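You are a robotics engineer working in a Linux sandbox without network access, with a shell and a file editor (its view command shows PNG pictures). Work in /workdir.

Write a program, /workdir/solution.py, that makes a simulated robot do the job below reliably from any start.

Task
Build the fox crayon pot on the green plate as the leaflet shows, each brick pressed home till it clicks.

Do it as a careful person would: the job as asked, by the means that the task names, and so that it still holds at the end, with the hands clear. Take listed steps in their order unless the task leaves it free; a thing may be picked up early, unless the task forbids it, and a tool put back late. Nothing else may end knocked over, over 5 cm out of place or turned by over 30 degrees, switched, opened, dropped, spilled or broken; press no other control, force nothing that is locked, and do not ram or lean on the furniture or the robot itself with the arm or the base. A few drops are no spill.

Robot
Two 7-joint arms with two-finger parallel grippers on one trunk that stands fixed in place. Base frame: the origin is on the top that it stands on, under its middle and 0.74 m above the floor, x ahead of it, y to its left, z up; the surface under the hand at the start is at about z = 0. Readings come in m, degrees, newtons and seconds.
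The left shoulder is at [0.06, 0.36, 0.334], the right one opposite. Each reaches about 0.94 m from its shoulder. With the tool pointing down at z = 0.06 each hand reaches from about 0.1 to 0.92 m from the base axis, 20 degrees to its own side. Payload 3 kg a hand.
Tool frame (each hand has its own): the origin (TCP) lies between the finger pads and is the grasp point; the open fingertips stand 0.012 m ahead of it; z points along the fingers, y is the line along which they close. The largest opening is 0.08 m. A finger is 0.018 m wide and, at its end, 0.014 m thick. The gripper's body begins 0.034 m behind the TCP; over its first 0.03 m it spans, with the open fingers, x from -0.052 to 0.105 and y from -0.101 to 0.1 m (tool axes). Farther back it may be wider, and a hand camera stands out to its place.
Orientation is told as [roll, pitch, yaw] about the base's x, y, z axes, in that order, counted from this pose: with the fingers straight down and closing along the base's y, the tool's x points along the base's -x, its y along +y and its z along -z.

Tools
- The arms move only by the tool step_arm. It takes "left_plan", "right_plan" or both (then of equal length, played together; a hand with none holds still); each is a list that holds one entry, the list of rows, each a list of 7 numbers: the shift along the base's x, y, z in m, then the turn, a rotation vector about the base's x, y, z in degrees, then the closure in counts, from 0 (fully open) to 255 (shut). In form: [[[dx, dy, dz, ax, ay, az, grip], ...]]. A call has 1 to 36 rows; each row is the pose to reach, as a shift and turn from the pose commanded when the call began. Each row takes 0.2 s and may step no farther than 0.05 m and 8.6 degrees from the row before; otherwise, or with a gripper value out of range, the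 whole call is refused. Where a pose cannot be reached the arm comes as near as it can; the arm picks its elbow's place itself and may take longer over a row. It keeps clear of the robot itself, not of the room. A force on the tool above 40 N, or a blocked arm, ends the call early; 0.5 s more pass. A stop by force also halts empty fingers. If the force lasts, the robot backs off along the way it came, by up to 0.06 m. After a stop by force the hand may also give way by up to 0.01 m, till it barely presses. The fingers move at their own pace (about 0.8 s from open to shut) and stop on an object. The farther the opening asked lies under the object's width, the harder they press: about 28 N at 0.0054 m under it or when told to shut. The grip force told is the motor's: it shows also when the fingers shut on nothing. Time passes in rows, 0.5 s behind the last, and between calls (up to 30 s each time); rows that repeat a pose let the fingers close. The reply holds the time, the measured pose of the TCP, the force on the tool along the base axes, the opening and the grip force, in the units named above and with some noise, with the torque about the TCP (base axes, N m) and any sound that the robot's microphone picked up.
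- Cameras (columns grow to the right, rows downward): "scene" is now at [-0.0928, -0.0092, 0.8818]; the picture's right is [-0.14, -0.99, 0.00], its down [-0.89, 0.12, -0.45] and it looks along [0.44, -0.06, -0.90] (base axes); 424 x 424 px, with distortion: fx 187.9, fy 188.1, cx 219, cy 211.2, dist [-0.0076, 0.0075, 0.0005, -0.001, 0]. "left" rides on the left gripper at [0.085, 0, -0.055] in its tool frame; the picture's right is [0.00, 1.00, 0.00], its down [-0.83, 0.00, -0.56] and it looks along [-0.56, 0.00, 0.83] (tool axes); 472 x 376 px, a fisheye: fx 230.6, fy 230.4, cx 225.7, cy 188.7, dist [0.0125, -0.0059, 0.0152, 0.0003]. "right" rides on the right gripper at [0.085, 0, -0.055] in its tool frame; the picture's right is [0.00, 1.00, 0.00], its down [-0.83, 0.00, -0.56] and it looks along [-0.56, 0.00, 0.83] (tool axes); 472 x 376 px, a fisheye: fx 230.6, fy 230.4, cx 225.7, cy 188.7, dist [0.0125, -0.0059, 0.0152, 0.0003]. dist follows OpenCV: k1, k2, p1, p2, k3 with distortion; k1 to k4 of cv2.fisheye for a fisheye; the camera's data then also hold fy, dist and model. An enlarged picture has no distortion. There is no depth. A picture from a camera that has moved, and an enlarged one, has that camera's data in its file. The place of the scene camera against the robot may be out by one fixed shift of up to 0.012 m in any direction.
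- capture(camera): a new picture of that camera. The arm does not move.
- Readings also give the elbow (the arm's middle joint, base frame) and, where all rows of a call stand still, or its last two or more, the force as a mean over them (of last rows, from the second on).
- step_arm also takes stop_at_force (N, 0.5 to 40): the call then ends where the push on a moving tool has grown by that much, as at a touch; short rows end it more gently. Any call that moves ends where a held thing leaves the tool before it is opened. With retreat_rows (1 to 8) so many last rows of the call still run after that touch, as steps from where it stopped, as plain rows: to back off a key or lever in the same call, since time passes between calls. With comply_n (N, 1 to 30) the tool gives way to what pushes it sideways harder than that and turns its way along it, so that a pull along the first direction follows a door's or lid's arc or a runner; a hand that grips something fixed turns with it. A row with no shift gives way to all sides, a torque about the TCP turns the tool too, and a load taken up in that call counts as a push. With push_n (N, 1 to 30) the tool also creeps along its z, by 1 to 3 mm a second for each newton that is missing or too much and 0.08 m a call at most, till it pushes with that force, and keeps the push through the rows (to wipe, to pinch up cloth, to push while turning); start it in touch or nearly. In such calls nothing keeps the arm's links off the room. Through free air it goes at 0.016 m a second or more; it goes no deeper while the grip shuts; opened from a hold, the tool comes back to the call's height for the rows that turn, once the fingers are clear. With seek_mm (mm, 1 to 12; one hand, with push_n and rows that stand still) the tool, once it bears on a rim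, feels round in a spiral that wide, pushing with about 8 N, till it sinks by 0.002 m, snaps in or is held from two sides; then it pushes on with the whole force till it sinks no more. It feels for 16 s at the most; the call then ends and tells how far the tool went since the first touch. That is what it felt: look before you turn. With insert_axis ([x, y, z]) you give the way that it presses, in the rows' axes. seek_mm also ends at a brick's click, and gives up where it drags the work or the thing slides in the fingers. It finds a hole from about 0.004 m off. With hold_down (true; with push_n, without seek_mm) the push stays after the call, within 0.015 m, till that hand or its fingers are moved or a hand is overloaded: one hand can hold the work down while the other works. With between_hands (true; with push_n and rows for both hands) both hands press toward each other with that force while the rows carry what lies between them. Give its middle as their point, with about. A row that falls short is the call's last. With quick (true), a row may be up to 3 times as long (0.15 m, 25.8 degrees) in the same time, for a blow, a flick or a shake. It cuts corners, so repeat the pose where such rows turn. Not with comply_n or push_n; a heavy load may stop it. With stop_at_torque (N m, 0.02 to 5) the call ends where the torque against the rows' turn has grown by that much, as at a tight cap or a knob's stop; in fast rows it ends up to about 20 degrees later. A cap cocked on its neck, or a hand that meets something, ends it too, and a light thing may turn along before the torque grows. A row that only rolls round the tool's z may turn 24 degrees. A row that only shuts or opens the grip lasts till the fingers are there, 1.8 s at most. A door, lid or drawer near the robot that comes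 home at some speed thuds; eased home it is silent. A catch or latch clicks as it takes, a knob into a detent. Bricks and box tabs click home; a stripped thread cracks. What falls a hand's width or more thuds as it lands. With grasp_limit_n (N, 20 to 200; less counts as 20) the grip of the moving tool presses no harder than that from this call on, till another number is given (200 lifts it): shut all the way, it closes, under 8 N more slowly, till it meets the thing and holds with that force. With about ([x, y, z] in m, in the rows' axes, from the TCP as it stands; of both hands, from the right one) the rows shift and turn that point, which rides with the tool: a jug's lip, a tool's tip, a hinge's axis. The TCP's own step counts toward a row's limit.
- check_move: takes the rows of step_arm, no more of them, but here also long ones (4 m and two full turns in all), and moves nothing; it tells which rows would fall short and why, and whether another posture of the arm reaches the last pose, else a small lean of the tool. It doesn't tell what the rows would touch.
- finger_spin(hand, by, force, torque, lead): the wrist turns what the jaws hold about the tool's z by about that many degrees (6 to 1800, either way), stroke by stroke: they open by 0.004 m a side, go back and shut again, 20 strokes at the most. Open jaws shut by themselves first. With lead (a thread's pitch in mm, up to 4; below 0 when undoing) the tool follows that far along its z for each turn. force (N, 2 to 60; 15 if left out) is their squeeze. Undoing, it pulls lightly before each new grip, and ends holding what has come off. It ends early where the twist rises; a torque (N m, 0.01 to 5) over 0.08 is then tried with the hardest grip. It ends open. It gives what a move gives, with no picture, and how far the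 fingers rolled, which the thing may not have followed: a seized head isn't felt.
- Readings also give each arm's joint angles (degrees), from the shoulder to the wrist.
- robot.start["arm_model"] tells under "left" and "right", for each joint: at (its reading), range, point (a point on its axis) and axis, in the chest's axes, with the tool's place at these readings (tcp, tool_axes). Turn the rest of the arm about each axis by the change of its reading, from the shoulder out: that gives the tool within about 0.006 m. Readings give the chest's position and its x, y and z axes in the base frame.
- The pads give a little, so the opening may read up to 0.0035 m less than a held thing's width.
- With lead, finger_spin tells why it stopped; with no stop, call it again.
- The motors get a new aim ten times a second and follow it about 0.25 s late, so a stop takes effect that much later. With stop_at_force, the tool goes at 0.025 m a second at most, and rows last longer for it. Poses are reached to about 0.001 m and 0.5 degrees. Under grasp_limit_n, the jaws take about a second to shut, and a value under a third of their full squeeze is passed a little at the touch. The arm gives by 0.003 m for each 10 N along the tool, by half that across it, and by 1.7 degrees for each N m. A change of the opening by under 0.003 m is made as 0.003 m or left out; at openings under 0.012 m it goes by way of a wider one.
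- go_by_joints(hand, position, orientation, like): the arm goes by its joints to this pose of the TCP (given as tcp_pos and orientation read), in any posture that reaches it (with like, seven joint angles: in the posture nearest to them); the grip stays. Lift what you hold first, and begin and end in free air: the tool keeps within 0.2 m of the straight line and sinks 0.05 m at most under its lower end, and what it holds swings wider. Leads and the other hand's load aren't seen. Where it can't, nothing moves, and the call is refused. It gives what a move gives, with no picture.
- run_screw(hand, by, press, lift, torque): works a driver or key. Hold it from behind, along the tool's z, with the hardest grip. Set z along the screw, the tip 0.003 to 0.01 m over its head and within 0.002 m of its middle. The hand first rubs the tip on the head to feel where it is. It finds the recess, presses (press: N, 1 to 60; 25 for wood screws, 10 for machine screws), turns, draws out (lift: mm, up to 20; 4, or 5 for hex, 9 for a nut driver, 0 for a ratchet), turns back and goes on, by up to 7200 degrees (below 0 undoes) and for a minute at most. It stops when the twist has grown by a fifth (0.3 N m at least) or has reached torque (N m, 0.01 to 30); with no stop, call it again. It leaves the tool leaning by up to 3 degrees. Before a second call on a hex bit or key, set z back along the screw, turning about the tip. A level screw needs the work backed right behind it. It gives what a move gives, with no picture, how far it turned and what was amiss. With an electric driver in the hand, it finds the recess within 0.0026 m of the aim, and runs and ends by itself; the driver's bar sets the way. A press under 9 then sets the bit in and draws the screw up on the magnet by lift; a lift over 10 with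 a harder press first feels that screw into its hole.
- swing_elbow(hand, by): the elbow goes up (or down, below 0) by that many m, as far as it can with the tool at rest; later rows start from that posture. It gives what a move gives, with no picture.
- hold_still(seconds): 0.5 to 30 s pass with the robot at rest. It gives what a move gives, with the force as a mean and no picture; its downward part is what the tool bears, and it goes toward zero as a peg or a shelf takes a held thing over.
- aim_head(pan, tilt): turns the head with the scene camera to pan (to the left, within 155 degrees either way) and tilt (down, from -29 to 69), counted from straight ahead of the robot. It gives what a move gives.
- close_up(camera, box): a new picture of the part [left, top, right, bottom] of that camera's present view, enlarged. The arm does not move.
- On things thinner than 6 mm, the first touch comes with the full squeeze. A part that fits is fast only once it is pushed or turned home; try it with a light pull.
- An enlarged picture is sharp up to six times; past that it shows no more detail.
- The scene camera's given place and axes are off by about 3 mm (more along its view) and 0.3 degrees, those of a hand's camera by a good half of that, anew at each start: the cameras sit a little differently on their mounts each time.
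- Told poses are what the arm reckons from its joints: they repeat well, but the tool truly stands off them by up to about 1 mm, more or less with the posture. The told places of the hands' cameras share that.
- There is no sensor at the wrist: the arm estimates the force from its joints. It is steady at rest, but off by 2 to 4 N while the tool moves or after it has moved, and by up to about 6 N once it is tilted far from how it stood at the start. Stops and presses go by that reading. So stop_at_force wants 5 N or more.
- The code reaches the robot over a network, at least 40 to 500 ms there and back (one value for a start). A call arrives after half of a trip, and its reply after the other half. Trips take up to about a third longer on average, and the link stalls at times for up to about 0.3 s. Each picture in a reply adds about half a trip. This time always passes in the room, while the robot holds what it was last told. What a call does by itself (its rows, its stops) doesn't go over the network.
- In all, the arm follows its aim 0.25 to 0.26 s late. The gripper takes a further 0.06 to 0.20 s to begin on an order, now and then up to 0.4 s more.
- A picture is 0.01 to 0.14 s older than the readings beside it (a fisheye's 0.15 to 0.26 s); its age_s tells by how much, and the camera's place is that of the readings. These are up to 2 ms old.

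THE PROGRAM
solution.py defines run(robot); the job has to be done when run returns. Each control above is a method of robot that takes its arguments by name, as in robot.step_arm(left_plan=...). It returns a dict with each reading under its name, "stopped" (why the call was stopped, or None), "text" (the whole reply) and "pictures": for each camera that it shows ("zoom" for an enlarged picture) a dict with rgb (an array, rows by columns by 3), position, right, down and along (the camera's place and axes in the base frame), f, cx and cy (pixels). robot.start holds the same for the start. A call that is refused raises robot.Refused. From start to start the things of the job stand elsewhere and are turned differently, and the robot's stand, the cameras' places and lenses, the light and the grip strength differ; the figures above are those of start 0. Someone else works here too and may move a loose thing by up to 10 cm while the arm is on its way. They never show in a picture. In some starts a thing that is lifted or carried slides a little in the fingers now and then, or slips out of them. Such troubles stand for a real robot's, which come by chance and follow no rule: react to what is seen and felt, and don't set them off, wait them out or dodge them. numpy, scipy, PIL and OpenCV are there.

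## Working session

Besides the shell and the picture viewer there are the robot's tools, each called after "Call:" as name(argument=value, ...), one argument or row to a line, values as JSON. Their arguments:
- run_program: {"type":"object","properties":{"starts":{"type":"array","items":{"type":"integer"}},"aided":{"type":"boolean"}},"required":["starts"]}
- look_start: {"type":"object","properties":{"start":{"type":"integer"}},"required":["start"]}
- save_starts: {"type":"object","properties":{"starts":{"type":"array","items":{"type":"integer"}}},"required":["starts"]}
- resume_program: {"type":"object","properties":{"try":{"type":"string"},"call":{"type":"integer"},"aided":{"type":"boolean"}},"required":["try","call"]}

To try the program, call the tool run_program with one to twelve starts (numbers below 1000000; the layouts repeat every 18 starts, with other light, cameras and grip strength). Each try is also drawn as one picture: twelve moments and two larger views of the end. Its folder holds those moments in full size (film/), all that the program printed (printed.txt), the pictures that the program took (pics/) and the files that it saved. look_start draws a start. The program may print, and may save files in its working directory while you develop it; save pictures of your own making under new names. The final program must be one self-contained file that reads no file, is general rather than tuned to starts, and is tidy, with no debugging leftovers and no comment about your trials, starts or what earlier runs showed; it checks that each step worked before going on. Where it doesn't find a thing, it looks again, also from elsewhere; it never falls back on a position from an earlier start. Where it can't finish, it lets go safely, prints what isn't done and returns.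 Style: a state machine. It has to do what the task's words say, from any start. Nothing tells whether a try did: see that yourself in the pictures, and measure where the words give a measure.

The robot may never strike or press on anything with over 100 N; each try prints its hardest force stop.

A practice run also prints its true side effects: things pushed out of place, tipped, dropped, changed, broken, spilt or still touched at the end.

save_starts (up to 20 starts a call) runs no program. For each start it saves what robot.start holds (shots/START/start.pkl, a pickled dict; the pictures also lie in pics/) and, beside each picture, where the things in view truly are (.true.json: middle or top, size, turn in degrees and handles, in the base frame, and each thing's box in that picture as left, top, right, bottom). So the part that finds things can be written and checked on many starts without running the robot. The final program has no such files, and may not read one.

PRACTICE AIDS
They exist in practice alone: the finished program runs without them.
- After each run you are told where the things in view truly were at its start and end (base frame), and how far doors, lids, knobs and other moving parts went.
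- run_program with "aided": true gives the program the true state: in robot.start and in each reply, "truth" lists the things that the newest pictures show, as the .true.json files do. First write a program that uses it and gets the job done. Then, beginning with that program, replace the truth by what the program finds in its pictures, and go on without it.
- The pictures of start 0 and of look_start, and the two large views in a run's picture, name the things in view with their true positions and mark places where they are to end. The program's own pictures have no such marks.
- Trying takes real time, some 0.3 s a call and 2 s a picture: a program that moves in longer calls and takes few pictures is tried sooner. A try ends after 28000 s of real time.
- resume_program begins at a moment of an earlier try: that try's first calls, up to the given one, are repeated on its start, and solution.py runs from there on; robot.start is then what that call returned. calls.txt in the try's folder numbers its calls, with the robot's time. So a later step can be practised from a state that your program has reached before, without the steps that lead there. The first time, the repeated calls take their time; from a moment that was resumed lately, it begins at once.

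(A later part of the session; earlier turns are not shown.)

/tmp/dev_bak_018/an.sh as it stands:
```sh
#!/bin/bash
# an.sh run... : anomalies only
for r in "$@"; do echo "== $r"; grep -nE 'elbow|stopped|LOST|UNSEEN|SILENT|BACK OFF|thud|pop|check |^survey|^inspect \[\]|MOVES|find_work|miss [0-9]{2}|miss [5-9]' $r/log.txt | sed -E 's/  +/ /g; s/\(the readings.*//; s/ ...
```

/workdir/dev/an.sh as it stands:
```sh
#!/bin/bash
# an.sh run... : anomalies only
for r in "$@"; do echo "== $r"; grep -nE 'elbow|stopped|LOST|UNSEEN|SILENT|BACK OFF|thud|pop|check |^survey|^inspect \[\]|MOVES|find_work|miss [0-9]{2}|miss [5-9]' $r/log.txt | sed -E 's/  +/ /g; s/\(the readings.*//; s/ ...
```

Call:
run_program(
  starts=[26,27,28,29,30,31,32,33,34,35],
)

```text
start 26: the program ran to its end; ended at 1073 s after 714 calls; force stops 0; side effects: none; picture: runs/038_start26/film.png
truly, at the start (base frame, m): green base plate middle [0.345, -0.061, 0.005], turned -86.0 degrees; white two-by-four brick middle [0.311, -0.431, 0.018], turned 89.0 degrees; white two-by-two brick middle [0.324, -0.332, 0.018], turned 146.0 degrees; white two-by-two brick middle [0.212, -0.273, 0.018], turned -96.0 degrees; orange two-by-two brick middle [0.442, -0.42, 0.018], turned -133.0 degrees; orange two-by-four brick middle [0.385, -0.404, 0.018], turned 96.0 degrees; orange two-by-four brick middle [0.411, 0.107, 0.018], turned -45.0 degrees; orange two-by-four brick middle [0.407, -0.31, 0.018], turned -139.0 degrees; orange two-by-four brick middle [0.314, 0.072, 0.018], turned 173.0 degrees; orange two-by-four brick middle [0.23, 0.098, 0.018], turned 123.0 degrees; orange two-by-four brick middle [0.43, -0.222, 0.018], turned 41.0 degrees; black round brick middle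 [0.378, 0.298, 0.018], turned -86.0 degrees; orange two-by-two brick middle [0.318, 0.206, 0.018], turned -91.0 degrees; orange two-by-four brick middle [0.316, 0.284, 0.018], turned -88.0 degrees; orange two-by-four brick middle [0.438, 0.235, 0.018], turned 97.0 degrees; orange two-by-two brick middle [0.233, -0.442, 0.018], turned 66.0 degrees
truly, at the end (base frame, m): green base plate middle [0.353, -0.061, 0.005], turned -86.0 degrees; white two-by-four brick middle [0.321, -0.063, 0.018], turned -176.0 degrees; white two-by-two brick middle [0.335, -0.03, 0.018], turned -176.0 degrees; white two-by-two brick middle [0.34, -0.094, 0.018], turned 4.0 degrees; orange two-by-two brick middle [0.367, -0.028, 0.057], turned -176.0 degrees; orange two-by-four brick middle [0.388, -0.091, 0.057], turned 4.0 degrees; orange two-by-four brick middle [0.4, -0.042, 0.018], turned -86.0 degrees; orange two-by-four brick middle [0.383, -0.027, 0.037], turned -176.0 degrees; orange two-by-four brick middle [0.388, -0.091, 0.018], turned 4.0 degrees; orange two-by-four brick middle [0.356, -0.093, 0.037], turned 4.0 degrees; orange two-by-four brick middle [0.402, -0.073, 0.037], turned 94.0 degrees; black round brick middle [0.305, -0.065, 0.037], turned -176.0 degrees; orange two-by-two brick middle [0.367, -0.028, 0.018], turned -176.0 degrees; orange two-by-four brick middle [0.4, -0.042, 0.057], turned -86.0 degrees; orange two-by-four brick middle [0.336, -0.046, 0.037], turned 94.0 degrees; orange two-by-two brick middle [0.337, -0.062, 0.057], turned -86.0 degrees
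The fox crayon pot is built.

start 27: the program ran to its end; ended at 1174 s after 623 calls; force stops 1, the hardest at 40 N; side effects: none; picture: runs/038_start27/film.png
truly, at the start (base frame, m): green base plate middle [0.283, -0.058, 0.005], turned 90.0 degrees; white two-by-four brick middle [0.317, -0.221, 0.018], turned 87.0 degrees; white two-by-two brick middle [0.321, -0.423, 0.018], turned 81.0 degrees; white two-by-two brick middle [0.26, -0.185, 0.018], turned -11.0 degrees; orange two-by-two brick middle [0.337, -0.306, 0.018], turned -100.0 degrees; orange two-by-four brick middle [0.465, -0.194, 0.018], turned 93.0 degrees; orange two-by-four brick middle [0.323, 0.161, 0.018], turned -90.0 degrees; orange two-by-four brick middle [0.439, -0.366, 0.018], turned -57.0 degrees; orange two-by-four brick middle [0.212, 0.237, 0.017], turned 45.0 degrees; orange two-by-four brick middle [0.205, 0.155, 0.016], turned -34.0 degrees; orange two-by-four brick middle [0.215, -0.324, 0.018], turned 162.0 degrees; black round brick middle [0.457, 0.173, 0.018], turned -98.0 degrees; orange two-by-two brick middle [0.391, 0.121, 0.018], turned -86.0 degrees; orange two-by-four brick middle [0.293, 0.254, 0.018], turned -128.0 degrees; orange two-by-four brick middle [0.384, 0.19, 0.018], turned 94.0 degrees; orange two-by-two brick middle [0.246, -0.389, 0.018], turned -87.0 degrees
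truly, at the end (base frame, m): green base plate middle [0.293, -0.055, 0.005], turned 89.0 degrees; white two-by-four brick middle [0.261, -0.055, 0.018], turned 179.0 degrees; white two-by-two brick middle [0.277, -0.087, 0.018], turned 179.0 degrees; white two-by-two brick middle [0.277, -0.023, 0.018], turned -1.0 degrees; orange two-by-two brick middle [0.31, -0.023, 0.057], turned -1.0 degrees; orange two-by-four brick middle [0.325, -0.087, 0.057], turned 179.0 degrees; orange two-by-four brick middle [0.325, -0.087, 0.018], turned -1.0 degrees; orange two-by-four brick middle [0.293, -0.087, 0.037], turned -1.0 degrees; orange two-by-four brick middle [0.341, -0.039, 0.057], turned 89.0 degrees; orange two-by-four brick middle [0.277, -0.039, 0.037], turned -91.0 degrees; orange two-by-four brick middle [0.341, -0.071, 0.037], turned -91.0 degrees; black round brick middle [0.245, -0.055, 0.037], turned 89.0 degrees; orange two-by-two brick middle [0.309, -0.023, 0.018], turned -1.0 degrees; orange two-by-four brick middle [0.325, -0.023, 0.037], turned 179.0 degrees; orange two-by-four brick middle [0.341, -0.039, 0.018], turned 89.0 degrees; orange two-by-two brick middle [0.277, -0.055, 0.057], turned 90.0 degrees
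The fox crayon pot is built.

start 28: the program ran to its end; ended at 925 s after 483 calls; force stops 0; side effects: none; picture: runs/038_start28/film.png
truly, at the start (base frame, m): green base plate middle [0.354, -0.029, 0.005], turned -12.0 degrees; white two-by-four brick middle [0.417, -0.172, 0.018], turned 8.0 degrees; white two-by-two brick middle [0.406, -0.228, 0.018], turned -128.0 degrees; white two-by-two brick middle [0.089, -0.246, 0.012], turned 128.0 degrees; orange two-by-two brick middle [0.344, -0.286, 0.018], turned 105.0 degrees; orange two-by-four brick middle [0.273, -0.184, 0.018], turned -160.0 degrees; orange two-by-four brick middle [0.362, 0.129, 0.018], turned -19.0 degrees; orange two-by-four brick middle [0.261, -0.415, 0.018], turned -101.0 degrees; orange two-by-four brick middle [0.178, 0.198, 0.018], turned 46.0 degrees; orange two-by-four brick middle [0.414, 0.228, 0.018], turned 53.0 degrees; orange two-by-four brick middle [0.267, -0.308, 0.018], turned -90.0 degrees; black round brick middle [0.254, 0.187, 0.018], turned 4.0 degrees; orange two-by-two brick middle [0.268, 0.251, 0.018], turned -91.0 degrees; orange two-by-four brick middle [0.294, 0.323, 0.018], turned -84.0 degrees; orange two-by-four brick middle [0.33, 0.203, 0.018], turned 93.0 degrees; orange two-by-two brick middle [0.196, -0.33, 0.018], turned -116.0 degrees
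truly, at the end (base frame, m): green base plate middle [0.358, -0.026, 0.005], turned -12.0 degrees; white two-by-four brick middle [0.327, -0.02, 0.018], turned 168.0 degrees; white two-by-two brick middle [0.349, 0.008, 0.018], turned -102.0 degrees; white two-by-two brick middle [0.336, -0.054, 0.018], turned 78.0 degrees; orange two-by-two brick middle [0.381, 0.002, 0.018], turned -102.0 degrees; orange two-by-four brick middle [0.273, -0.184, 0.018], turned -160.0 degrees; orange two-by-four brick middle [0.383, -0.064, 0.018], turned -12.0 degrees; orange two-by-four brick middle [0.261, -0.415, 0.018], turned -101.0 degrees; orange two-by-four brick middle [0.178, 0.198, 0.018], turned 46.0 degrees; orange two-by-four brick middle [0.414, 0.228, 0.018], turned 53.0 degrees; orange two-by-four brick middle [0.267, -0.308, 0.018], turned -90.0 degrees; black round brick middle [0.254, 0.187, 0.018], turned 4.0 degrees; orange two-by-two brick middle [0.268, 0.251, 0.018], turned -91.0 degrees; orange two-by-four brick middle [0.294, 0.323, 0.018], turned -84.0 degrees; orange two-by-four brick middle [0.33, 0.204, 0.018], turned 64.0 degrees; orange two-by-two brick middle [0.196, -0.33, 0.018], turned -116.0 degrees
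Stopped: gripping the brick did not work in 14 tries. Not done: step 4: orange long brick at studs (3, 7), and the 14 bricks after it.

start 29: the program ran to its end; ended at 1085 s after 674 calls; force stops 0; side effects: none; picture: runs/038_start29/film.png
truly, at the start (base frame, m): green base plate middle [0.282, -0.02, 0.005], turned 169.0 degrees; white two-by-four brick middle [0.326, -0.394, 0.018], turned 75.0 degrees; white two-by-two brick middle [0.318, -0.304, 0.018], turned 99.0 degrees; white two-by-two brick middle [0.203, -0.212, 0.015], turned -90.0 degrees; orange two-by-two brick middle [0.443, -0.179, 0.018], turned 107.0 degrees; orange two-by-four brick middle [0.388, -0.398, 0.018], turned 79.0 degrees; orange two-by-four brick middle [0.438, 0.259, 0.018], turned 67.0 degrees; orange two-by-four brick middle [0.473, -0.336, 0.018], turned 147.0 degrees; orange two-by-four brick middle [0.263, 0.275, 0.018], turned 89.0 degrees; orange two-by-four brick middle [0.222, 0.172, 0.018], turned 156.0 degrees; orange two-by-four brick middle [0.448, -0.252, 0.018], turned -158.0 degrees; black round brick middle [0.214, 0.282, 0.015], turned -174.0 degrees; orange two-by-two brick middle [0.379, 0.127, 0.018], turned 36.0 degrees; orange two-by-four brick middle [0.331, 0.356, 0.018], turned -11.0 degrees; orange two-by-four brick middle [0.458, 0.162, 0.018], turned 167.0 degrees; orange two-by-two brick middle [0.359, -0.182, 0.018], turned 81.0 degrees
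truly, at the end (base frame, m): green base plate middle [0.294, -0.021, 0.005], turned 167.0 degrees; white two-by-four brick middle [0.263, -0.014, 0.018], turned 167.0 degrees; white two-by-two brick middle [0.286, 0.014, 0.018], turned 77.0 degrees; white two-by-two brick middle [0.272, -0.048, 0.018], turned -103.0 degrees; orange two-by-two brick middle [0.279, -0.017, 0.057], turned 77.0 degrees; orange two-by-four brick middle [0.282, -0.001, 0.037], turned 77.0 degrees; orange two-by-four brick middle [0.345, -0.015, 0.018], turned 77.0 degrees; orange two-by-four brick middle [0.333, 0.004, 0.037], turned -13.0 degrees; orange two-by-four brick middle [0.345, -0.015, 0.057], turned 77.0 degrees; orange two-by-four brick middle [0.338, -0.047, 0.037], turned 77.0 degrees; orange two-by-four brick middle [0.287, -0.052, 0.037], turned -13.0 degrees; black round brick middle [0.248, -0.01, 0.037], turned 167.0 degrees; orange two-by-two brick middle [0.317, 0.007, 0.057], turned 77.0 degrees; orange two-by-four brick middle [0.319, -0.059, 0.057], turned 167.0 degrees; orange two-by-four brick middle [0.319, -0.059, 0.018], turned -13.0 degrees; orange two-by-two brick middle [0.317, 0.007, 0.018], turned 167.0 degrees
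The fox crayon pot is built.

start 30: the program ran to its end; ended at 972 s after 653 calls; force stops 0; side effects: none; picture: runs/038_start30/film.png
truly, at the start (base frame, m): green base plate middle [0.392, 0.077, 0.005], turned -31.0 degrees; white two-by-four brick middle [0.364, -0.072, 0.018], turned -93.0 degrees; orange two-by-two brick middle [0.451, -0.08, 0.018], turned 174.0 degrees; orange two-by-four brick middle [0.429, -0.295, 0.018], turned 14.0 degrees; orange two-by-four brick middle [0.392, 0.244, 0.018], turned 179.0 degrees; orange two-by-four brick middle [0.468, -0.196, 0.018], turned -125.0 degrees; orange two-by-four brick middle [0.333, 0.293, 0.018], turned 8.0 degrees; orange two-by-four brick middle [0.26, 0.271, 0.018], turned 93.0 degrees; orange two-by-four brick middle [0.317, -0.208, 0.018], turned -90.0 degrees; black round brick middle [0.362, 0.455, 0.018], turned -81.0 degrees; orange two-by-two brick middle [0.467, 0.257, 0.018], turned 59.0 degrees; orange two-by-four brick middle [0.378, 0.385, 0.018], turned -145.0 degrees; orange two-by-four brick middle [0.463, 0.343, 0.018], turned 6.0 degrees; blue round brick middle [0.217, 0.459, 0.018], turned -122.0 degrees; brown two-by-two sloped brick middle [0.206, 0.314, 0.016], turned -84.0 degrees; brown two-by-two sloped brick middle [0.438, 0.437, 0.018], turned 180.0 degrees
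truly, at the end (base frame, m): green base plate middle [0.403, 0.08, 0.005], turned -30.0 degrees; white two-by-four brick middle [0.375, 0.096, 0.018], turned -30.0 degrees; white two-by-two brick middle [0.373, 0.06, 0.018], turned 60.0 degrees; white two-by-two brick middle [0.405, 0.116, 0.018], turned 60.0 degrees; orange two-by-two brick middle [0.433, 0.1, 0.057], turned -120.0 degrees; orange two-by-four brick middle [0.447, 0.092, 0.037], turned 150.0 degrees; orange two-by-four brick middle [0.415, 0.036, 0.018], turned 150.0 degrees; orange two-by-four brick middle [0.397, 0.102, 0.037], turned -120.0 degrees; orange two-by-four brick middle [0.452, 0.07, 0.018], turned -120.0 degrees; orange two-by-four brick middle [0.453, 0.07, 0.057], turned 60.0 degrees; orange two-by-four brick middle [0.387, 0.052, 0.037], turned -30.0 degrees; black round brick middle [0.361, 0.104, 0.037], turned -120.0 degrees; orange two-by-two brick middle [0.433, 0.1, 0.018], turned 60.0 degrees; orange two-by-four brick middle [0.415, 0.036, 0.057], turned 150.0 degrees; orange two-by-four brick middle [0.436, 0.042, 0.037], turned -120.0 degrees; orange two-by-two brick middle [0.389, 0.088, 0.057], turned 150.0 degrees
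The fox crayon pot is built.

start 31: the program ran to its end; ended at 1351 s after 932 calls; force stops 0; side effects: none; picture: runs/038_start31/film.png
truly, at the start (base frame, m): green base plate middle [0.351, 0.062, 0.005], turned -155.0 degrees; white two-by-four brick middle [0.319, -0.113, 0.018], turned 89.0 degrees; white two-by-two brick middle [0.228, -0.302, 0.018], turned 163.0 degrees; white two-by-two brick middle [0.226, -0.053, 0.018], turned -10.0 degrees; orange two-by-two brick middle [0.371, -0.126, 0.018], turned 36.0 degrees; orange two-by-four brick middle [0.423, -0.328, 0.018], turned 79.0 degrees; orange two-by-four brick middle [0.33, 0.276, 0.018], turned -93.0 degrees; orange two-by-four brick middle [0.386, -0.256, 0.018], turned 171.0 degrees; orange two-by-four brick middle [0.366, 0.453, 0.018], turned 88.0 degrees; orange two-by-four brick middle [0.231, 0.287, 0.018], turned -37.0 degrees; orange two-by-four brick middle [0.301, -0.313, 0.018], turned -172.0 degrees; black round brick middle [0.4, 0.373, 0.018], turned -159.0 degrees; orange two-by-two brick middle [0.296, 0.373, 0.018], turned -91.0 degrees; orange two-by-four brick middle [0.457, 0.279, 0.018], turned 50.0 degrees; orange two-by-four brick middle [0.392, 0.303, 0.018], turned 91.0 degrees; orange two-by-two brick middle [0.234, -0.233, 0.018], turned -139.0 degrees
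truly, at the end (base frame, m): green base plate middle [0.359, 0.062, 0.005], turned -155.0 degrees; white two-by-four brick middle [0.33, 0.049, 0.018], turned 25.0 degrees; white two-by-two brick middle [0.358, 0.027, 0.018], turned -65.0 degrees; white two-by-two brick middle [0.331, 0.085, 0.018], turned 25.0 degrees; orange two-by-two brick middle [0.36, 0.098, 0.018], turned 25.0 degrees; orange two-by-four brick middle [0.409, 0.068, 0.037], turned 115.0 degrees; orange two-by-four brick middle [0.396, 0.097, 0.018], turned -65.0 degrees; orange two-by-four brick middle [0.375, 0.105, 0.037], turned -155.0 degrees; orange two-by-four brick middle [0.338, 0.07, 0.037], turned 115.0 degrees; orange two-by-four brick middle [0.396, 0.097, 0.057], turned -65.0 degrees; orange two-by-four brick middle [0.402, 0.047, 0.057], turned -155.0 degrees; black round brick middle [0.316, 0.042, 0.037], turned 115.0 degrees; orange two-by-two brick middle [0.36, 0.098, 0.057], turned 115.0 degrees; orange two-by-four brick middle [0.402, 0.047, 0.018], turned 25.0 degrees; orange two-by-four brick middle [0.373, 0.033, 0.037], turned 25.0 degrees; orange two-by-two brick middle [0.345, 0.056, 0.057], turned -65.0 degrees
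The fox crayon pot is built.

start 32: the program ran to its end; ended at 832 s after 583 calls; force stops 0; side effects: none; picture: runs/038_start32/film.png
truly, at the start (base frame, m): green base plate middle [0.29, 0.045, 0.005], turned -81.0 degrees; white two-by-four brick middle [0.331, -0.119, 0.018], turned 88.0 degrees; white two-by-two brick middle [0.254, -0.304, 0.018], turned -139.0 degrees; white two-by-two brick middle [0.14, -0.21, 0.012], turned -157.0 degrees; orange two-by-two brick middle [0.39, -0.232, 0.018], turned 153.0 degrees; orange two-by-four brick middle [0.421, -0.326, 0.018], turned -53.0 degrees; orange two-by-four brick middle [0.465, 0.361, 0.018], turned -48.0 degrees; orange two-by-four brick middle [0.44, -0.179, 0.018], turned -175.0 degrees; orange two-by-four brick middle [0.381, 0.466, 0.018], turned -92.0 degrees; orange two-by-four brick middle [0.32, 0.215, 0.018], turned -134.0 degrees; orange two-by-four brick middle [0.328, -0.215, 0.018], turned -91.0 degrees; black round brick middle [0.386, 0.368, 0.018], turned 144.0 degrees; orange two-by-two brick middle [0.264, 0.445, 0.018], turned -2.0 degrees; orange two-by-four brick middle [0.315, 0.43, 0.018], turned -88.0 degrees; orange two-by-four brick middle [0.382, 0.289, 0.018], turned -91.0 degrees; orange two-by-two brick middle [0.444, -0.1, 0.018], turned 82.0 degrees
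truly, at the end (base frame, m): green base plate middle [0.303, 0.044, 0.005], turned -81.0 degrees; white two-by-four brick middle [0.271, 0.039, 0.018], turned 9.0 degrees; white two-by-two brick middle [0.292, 0.01, 0.018], turned -81.0 degrees; orange two-by-two brick middle [0.314, 0.079, 0.057], turned -81.0 degrees; orange two-by-four brick middle [0.329, 0.081, 0.037], turned 9.0 degrees; orange two-by-four brick middle [0.348, 0.068, 0.018], turned -81.0 degrees; orange two-by-four brick middle [0.285, 0.058, 0.037], turned -81.0 degrees; orange two-by-four brick middle [0.353, 0.036, 0.037], turned -81.0 degrees; orange two-by-four brick middle [0.339, 0.018, 0.018], turned -171.0 degrees; orange two-by-four brick middle [0.308, 0.013, 0.037], turned -171.0 degrees; black round brick middle [0.255, 0.037, 0.037], turned 9.0 degrees; orange two-by-two brick middle [0.287, 0.042, 0.057], turned -81.0 degrees; orange two-by-four brick middle [0.348, 0.068, 0.057], turned -81.0 degrees; orange two-by-four brick middle [0.339, 0.018, 0.057], turned -171.0 degrees; orange two-by-two brick middle [0.314, 0.078, 0.018], turned 9.0 degrees; blue round brick middle [0.292, 0.01, 0.057], turned -171.0 degrees
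The fox crayon pot is built.

start 33: the program ran to its end; ended at 913 s after 652 calls; force stops 1, the hardest at 52 N; side effects: none; picture: runs/038_start33/film.png
truly, at the start (base frame, m): green base plate middle [0.338, 0.176, 0.005], turned 101.0 degrees; white two-by-four brick middle [0.323, -0.098, 0.018], turned 99.0 degrees; white two-by-two brick middle [0.473, -0.162, 0.018], turned 100.0 degrees; white two-by-two brick middle [0.125, -0.038, 0.012], turned -119.0 degrees; orange two-by-two brick middle [0.336, -0.221, 0.018], turned -71.0 degrees; orange two-by-four brick middle [0.468, 0.024, 0.018], turned 33.0 degrees; orange two-by-four brick middle [0.385, 0.33, 0.018], turned 79.0 degrees; orange two-by-four brick middle [0.43, -0.056, 0.018], turned 79.0 degrees; orange two-by-four brick middle [0.259, 0.489, 0.018], turned 90.0 degrees; orange two-by-four brick middle [0.256, 0.394, 0.018], turned 85.0 degrees; orange two-by-four brick middle [0.404, -0.198, 0.018], turned -70.0 degrees; black round brick middle [0.383, 0.562, 0.018], turned -89.0 degrees; orange two-by-two brick middle [0.207, 0.499, 0.016], turned 151.0 degrees; orange two-by-four brick middle [0.32, 0.551, 0.018], turned -91.0 degrees; orange two-by-four brick middle [0.423, 0.412, 0.018], turned 131.0 degrees; orange two-by-two brick middle [0.235, -0.181, 0.018], turned 72.0 degrees
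truly, at the end (base frame, m): green base plate middle [0.344, 0.182, 0.005], turned 102.0 degrees; white two-by-four brick middle [0.313, 0.175, 0.018], turned 12.0 degrees; white two-by-two brick middle [0.335, 0.147, 0.018], turned 102.0 degrees; white two-by-two brick middle [0.322, 0.21, 0.018], turned 12.0 degrees; orange two-by-two brick middle [0.353, 0.216, 0.018], turned 12.0 degrees; orange two-by-four brick middle [0.388, 0.207, 0.018], turned 102.0 degrees; orange two-by-four brick middle [0.382, 0.157, 0.018], turned -168.0 degrees; orange two-by-four brick middle [0.35, 0.15, 0.037], turned 12.0 degrees; orange two-by-four brick middle [0.382, 0.157, 0.057], turned 12.0 degrees; orange two-by-four brick middle [0.388, 0.207, 0.057], turned 102.0 degrees; orange two-by-four brick middle [0.394, 0.176, 0.037], turned -78.0 degrees; black round brick middle [0.297, 0.172, 0.037], turned 102.0 degrees; orange two-by-two brick middle [0.328, 0.178, 0.057], turned 12.0 degrees; orange two-by-four brick middle [0.369, 0.22, 0.037], turned 12.0 degrees; orange two-by-four brick middle [0.325, 0.194, 0.037], turned 102.0 degrees; orange two-by-two brick middle [0.353, 0.216, 0.057], turned -168.0 degrees
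The fox crayon pot is built.

start 34: the program ran to its end; ended at 999 s after 627 calls; force stops 0; side effects: none; picture: runs/038_start34/film.png
truly, at the start (base frame, m): green base plate middle [0.391, 0.152, 0.005], turned -7.0 degrees; white two-by-four brick middle [0.319, -0.013, 0.018], turned 89.0 degrees; white two-by-two brick middle [0.206, -0.18, 0.016], turned 65.0 degrees; white two-by-two brick middle [0.113, -0.07, 0.012], turned -47.0 degrees; orange two-by-two brick middle [0.382, -0.195, 0.018], turned -77.0 degrees; orange two-by-four brick middle [0.372, -0.114, 0.018], turned -154.0 degrees; orange two-by-four brick middle [0.463, 0.334, 0.018], turned 174.0 degrees; orange two-by-four brick middle [0.453, -0.05, 0.018], turned 57.0 degrees; orange two-by-four brick middle [0.211, 0.565, 0.017], turned -62.0 degrees; orange two-by-four brick middle [0.474, 0.447, 0.018], turned -159.0 degrees; orange two-by-four brick middle [0.27, -0.121, 0.018], turned 10.0 degrees; black round brick middle [0.366, 0.566, 0.018], turned -87.0 degrees; orange two-by-two brick middle [0.265, 0.452, 0.018], turned 104.0 degrees; orange two-by-four brick middle [0.318, 0.35, 0.018], turned 65.0 degrees; orange two-by-four brick middle [0.387, 0.336, 0.018], turned -88.0 degrees; orange two-by-two brick middle [0.273, -0.203, 0.018], turned -175.0 degrees
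truly, at the end (base frame, m): green base plate middle [0.4, 0.161, 0.005], turned -6.0 degrees; white two-by-four brick middle [0.368, 0.165, 0.018], turned 174.0 degrees; white two-by-two brick middle [0.381, 0.131, 0.018], turned 84.0 degrees; white two-by-two brick middle [0.388, 0.195, 0.018], turned -96.0 degrees; orange two-by-two brick middle [0.42, 0.191, 0.018], turned 84.0 degrees; orange two-by-four brick middle [0.45, 0.172, 0.018], turned -96.0 degrees; orange two-by-four brick middle [0.436, 0.19, 0.037], turned 174.0 degrees; orange two-by-four brick middle [0.429, 0.126, 0.018], turned 174.0 degrees; orange two-by-four brick middle [0.45, 0.172, 0.057], turned -96.0 degrees; orange two-by-four brick middle [0.446, 0.14, 0.037], turned 84.0 degrees; orange two-by-four brick middle [0.397, 0.129, 0.037], turned 174.0 degrees; black round brick middle [0.353, 0.166, 0.037], turned -96.0 degrees; orange two-by-two brick middle [0.385, 0.163, 0.057], turned -6.0 degrees; orange two-by-four brick middle [0.429, 0.126, 0.057], turned 174.0 degrees; orange two-by-four brick middle [0.386, 0.179, 0.037], turned -96.0 degrees; orange two-by-two brick middle [0.42, 0.191, 0.057], turned -96.0 degrees
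The fox crayon pot is built.

start 35: the program ran to its end; ended at 1020 s after 632 calls; force stops 3, the hardest at 53 N; side effects: none; picture: runs/038_start35/film.png
truly, at the start (base frame, m): green base plate middle [0.273, 0.177, 0.005], turned -164.0 degrees; white two-by-four brick middle [0.319, -0.013, 0.018], turned 89.0 degrees; white two-by-two brick middle [0.226, -0.13, 0.018], turned -34.0 degrees; white two-by-two brick middle [0.225, -0.063, 0.018], turned -78.0 degrees; orange two-by-two brick middle [0.466, -0.02, 0.018], turned -90.0 degrees; orange two-by-four brick middle [0.384, 0.0, 0.018], turned 149.0 degrees; orange two-by-four brick middle [0.318, 0.374, 0.018], turned -91.0 degrees; orange two-by-four brick middle [0.462, -0.106, 0.018], turned 117.0 degrees; orange two-by-four brick middle [0.206, 0.492, 0.016], turned -177.0 degrees; orange two-by-four brick middle [0.237, 0.402, 0.018], turned -68.0 degrees; orange two-by-four brick middle [0.341, -0.109, 0.018], turned 125.0 degrees; black round brick middle [0.343, 0.493, 0.018], turned -175.0 degrees; orange two-by-two brick middle [0.471, 0.423, 0.018], turned -1.0 degrees; orange two-by-four brick middle [0.44, 0.549, 0.018], turned -60.0 degrees; orange two-by-four brick middle [0.38, 0.403, 0.018], turned 93.0 degrees; orange two-by-two brick middle [0.338, -0.194, 0.018], turned -163.0 degrees
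truly, at the end (base frame, m): green base plate middle [0.289, 0.186, 0.005], turned -164.0 degrees; white two-by-four brick middle [0.258, 0.178, 0.018], turned -164.0 degrees; white two-by-two brick middle [0.282, 0.151, 0.018], turned 16.0 degrees; orange two-by-two brick middle [0.295, 0.221, 0.018], turned 106.0 degrees; orange two-by-four brick middle [0.328, 0.164, 0.018], turned -164.0 degrees; orange two-by-four brick middle [0.339, 0.184, 0.037], turned -74.0 degrees; orange two-by-four brick middle [0.297, 0.155, 0.037], turned -164.0 degrees; orange two-by-four brick middle [0.33, 0.215, 0.057], turned 106.0 degrees; orange two-by-four brick middle [0.328, 0.164, 0.057], turned -164.0 degrees; orange two-by-four brick middle [0.33, 0.215, 0.018], turned 106.0 degrees; black round brick middle [0.242, 0.173, 0.037], turned 16.0 degrees; orange two-by-two brick middle [0.273, 0.182, 0.057], turned -74.0 degrees; orange two-by-four brick middle [0.269, 0.197, 0.037], turned -74.0 degrees; orange two-by-four brick middle [0.311, 0.226, 0.037], turned -164.0 degrees; orange two-by-two brick middle [0.295, 0.221, 0.057], turned 106.0 degrees; blue round brick middle [0.265, 0.213, 0.057], turned 106.0 degrees
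The fox crayon pot is built.
```

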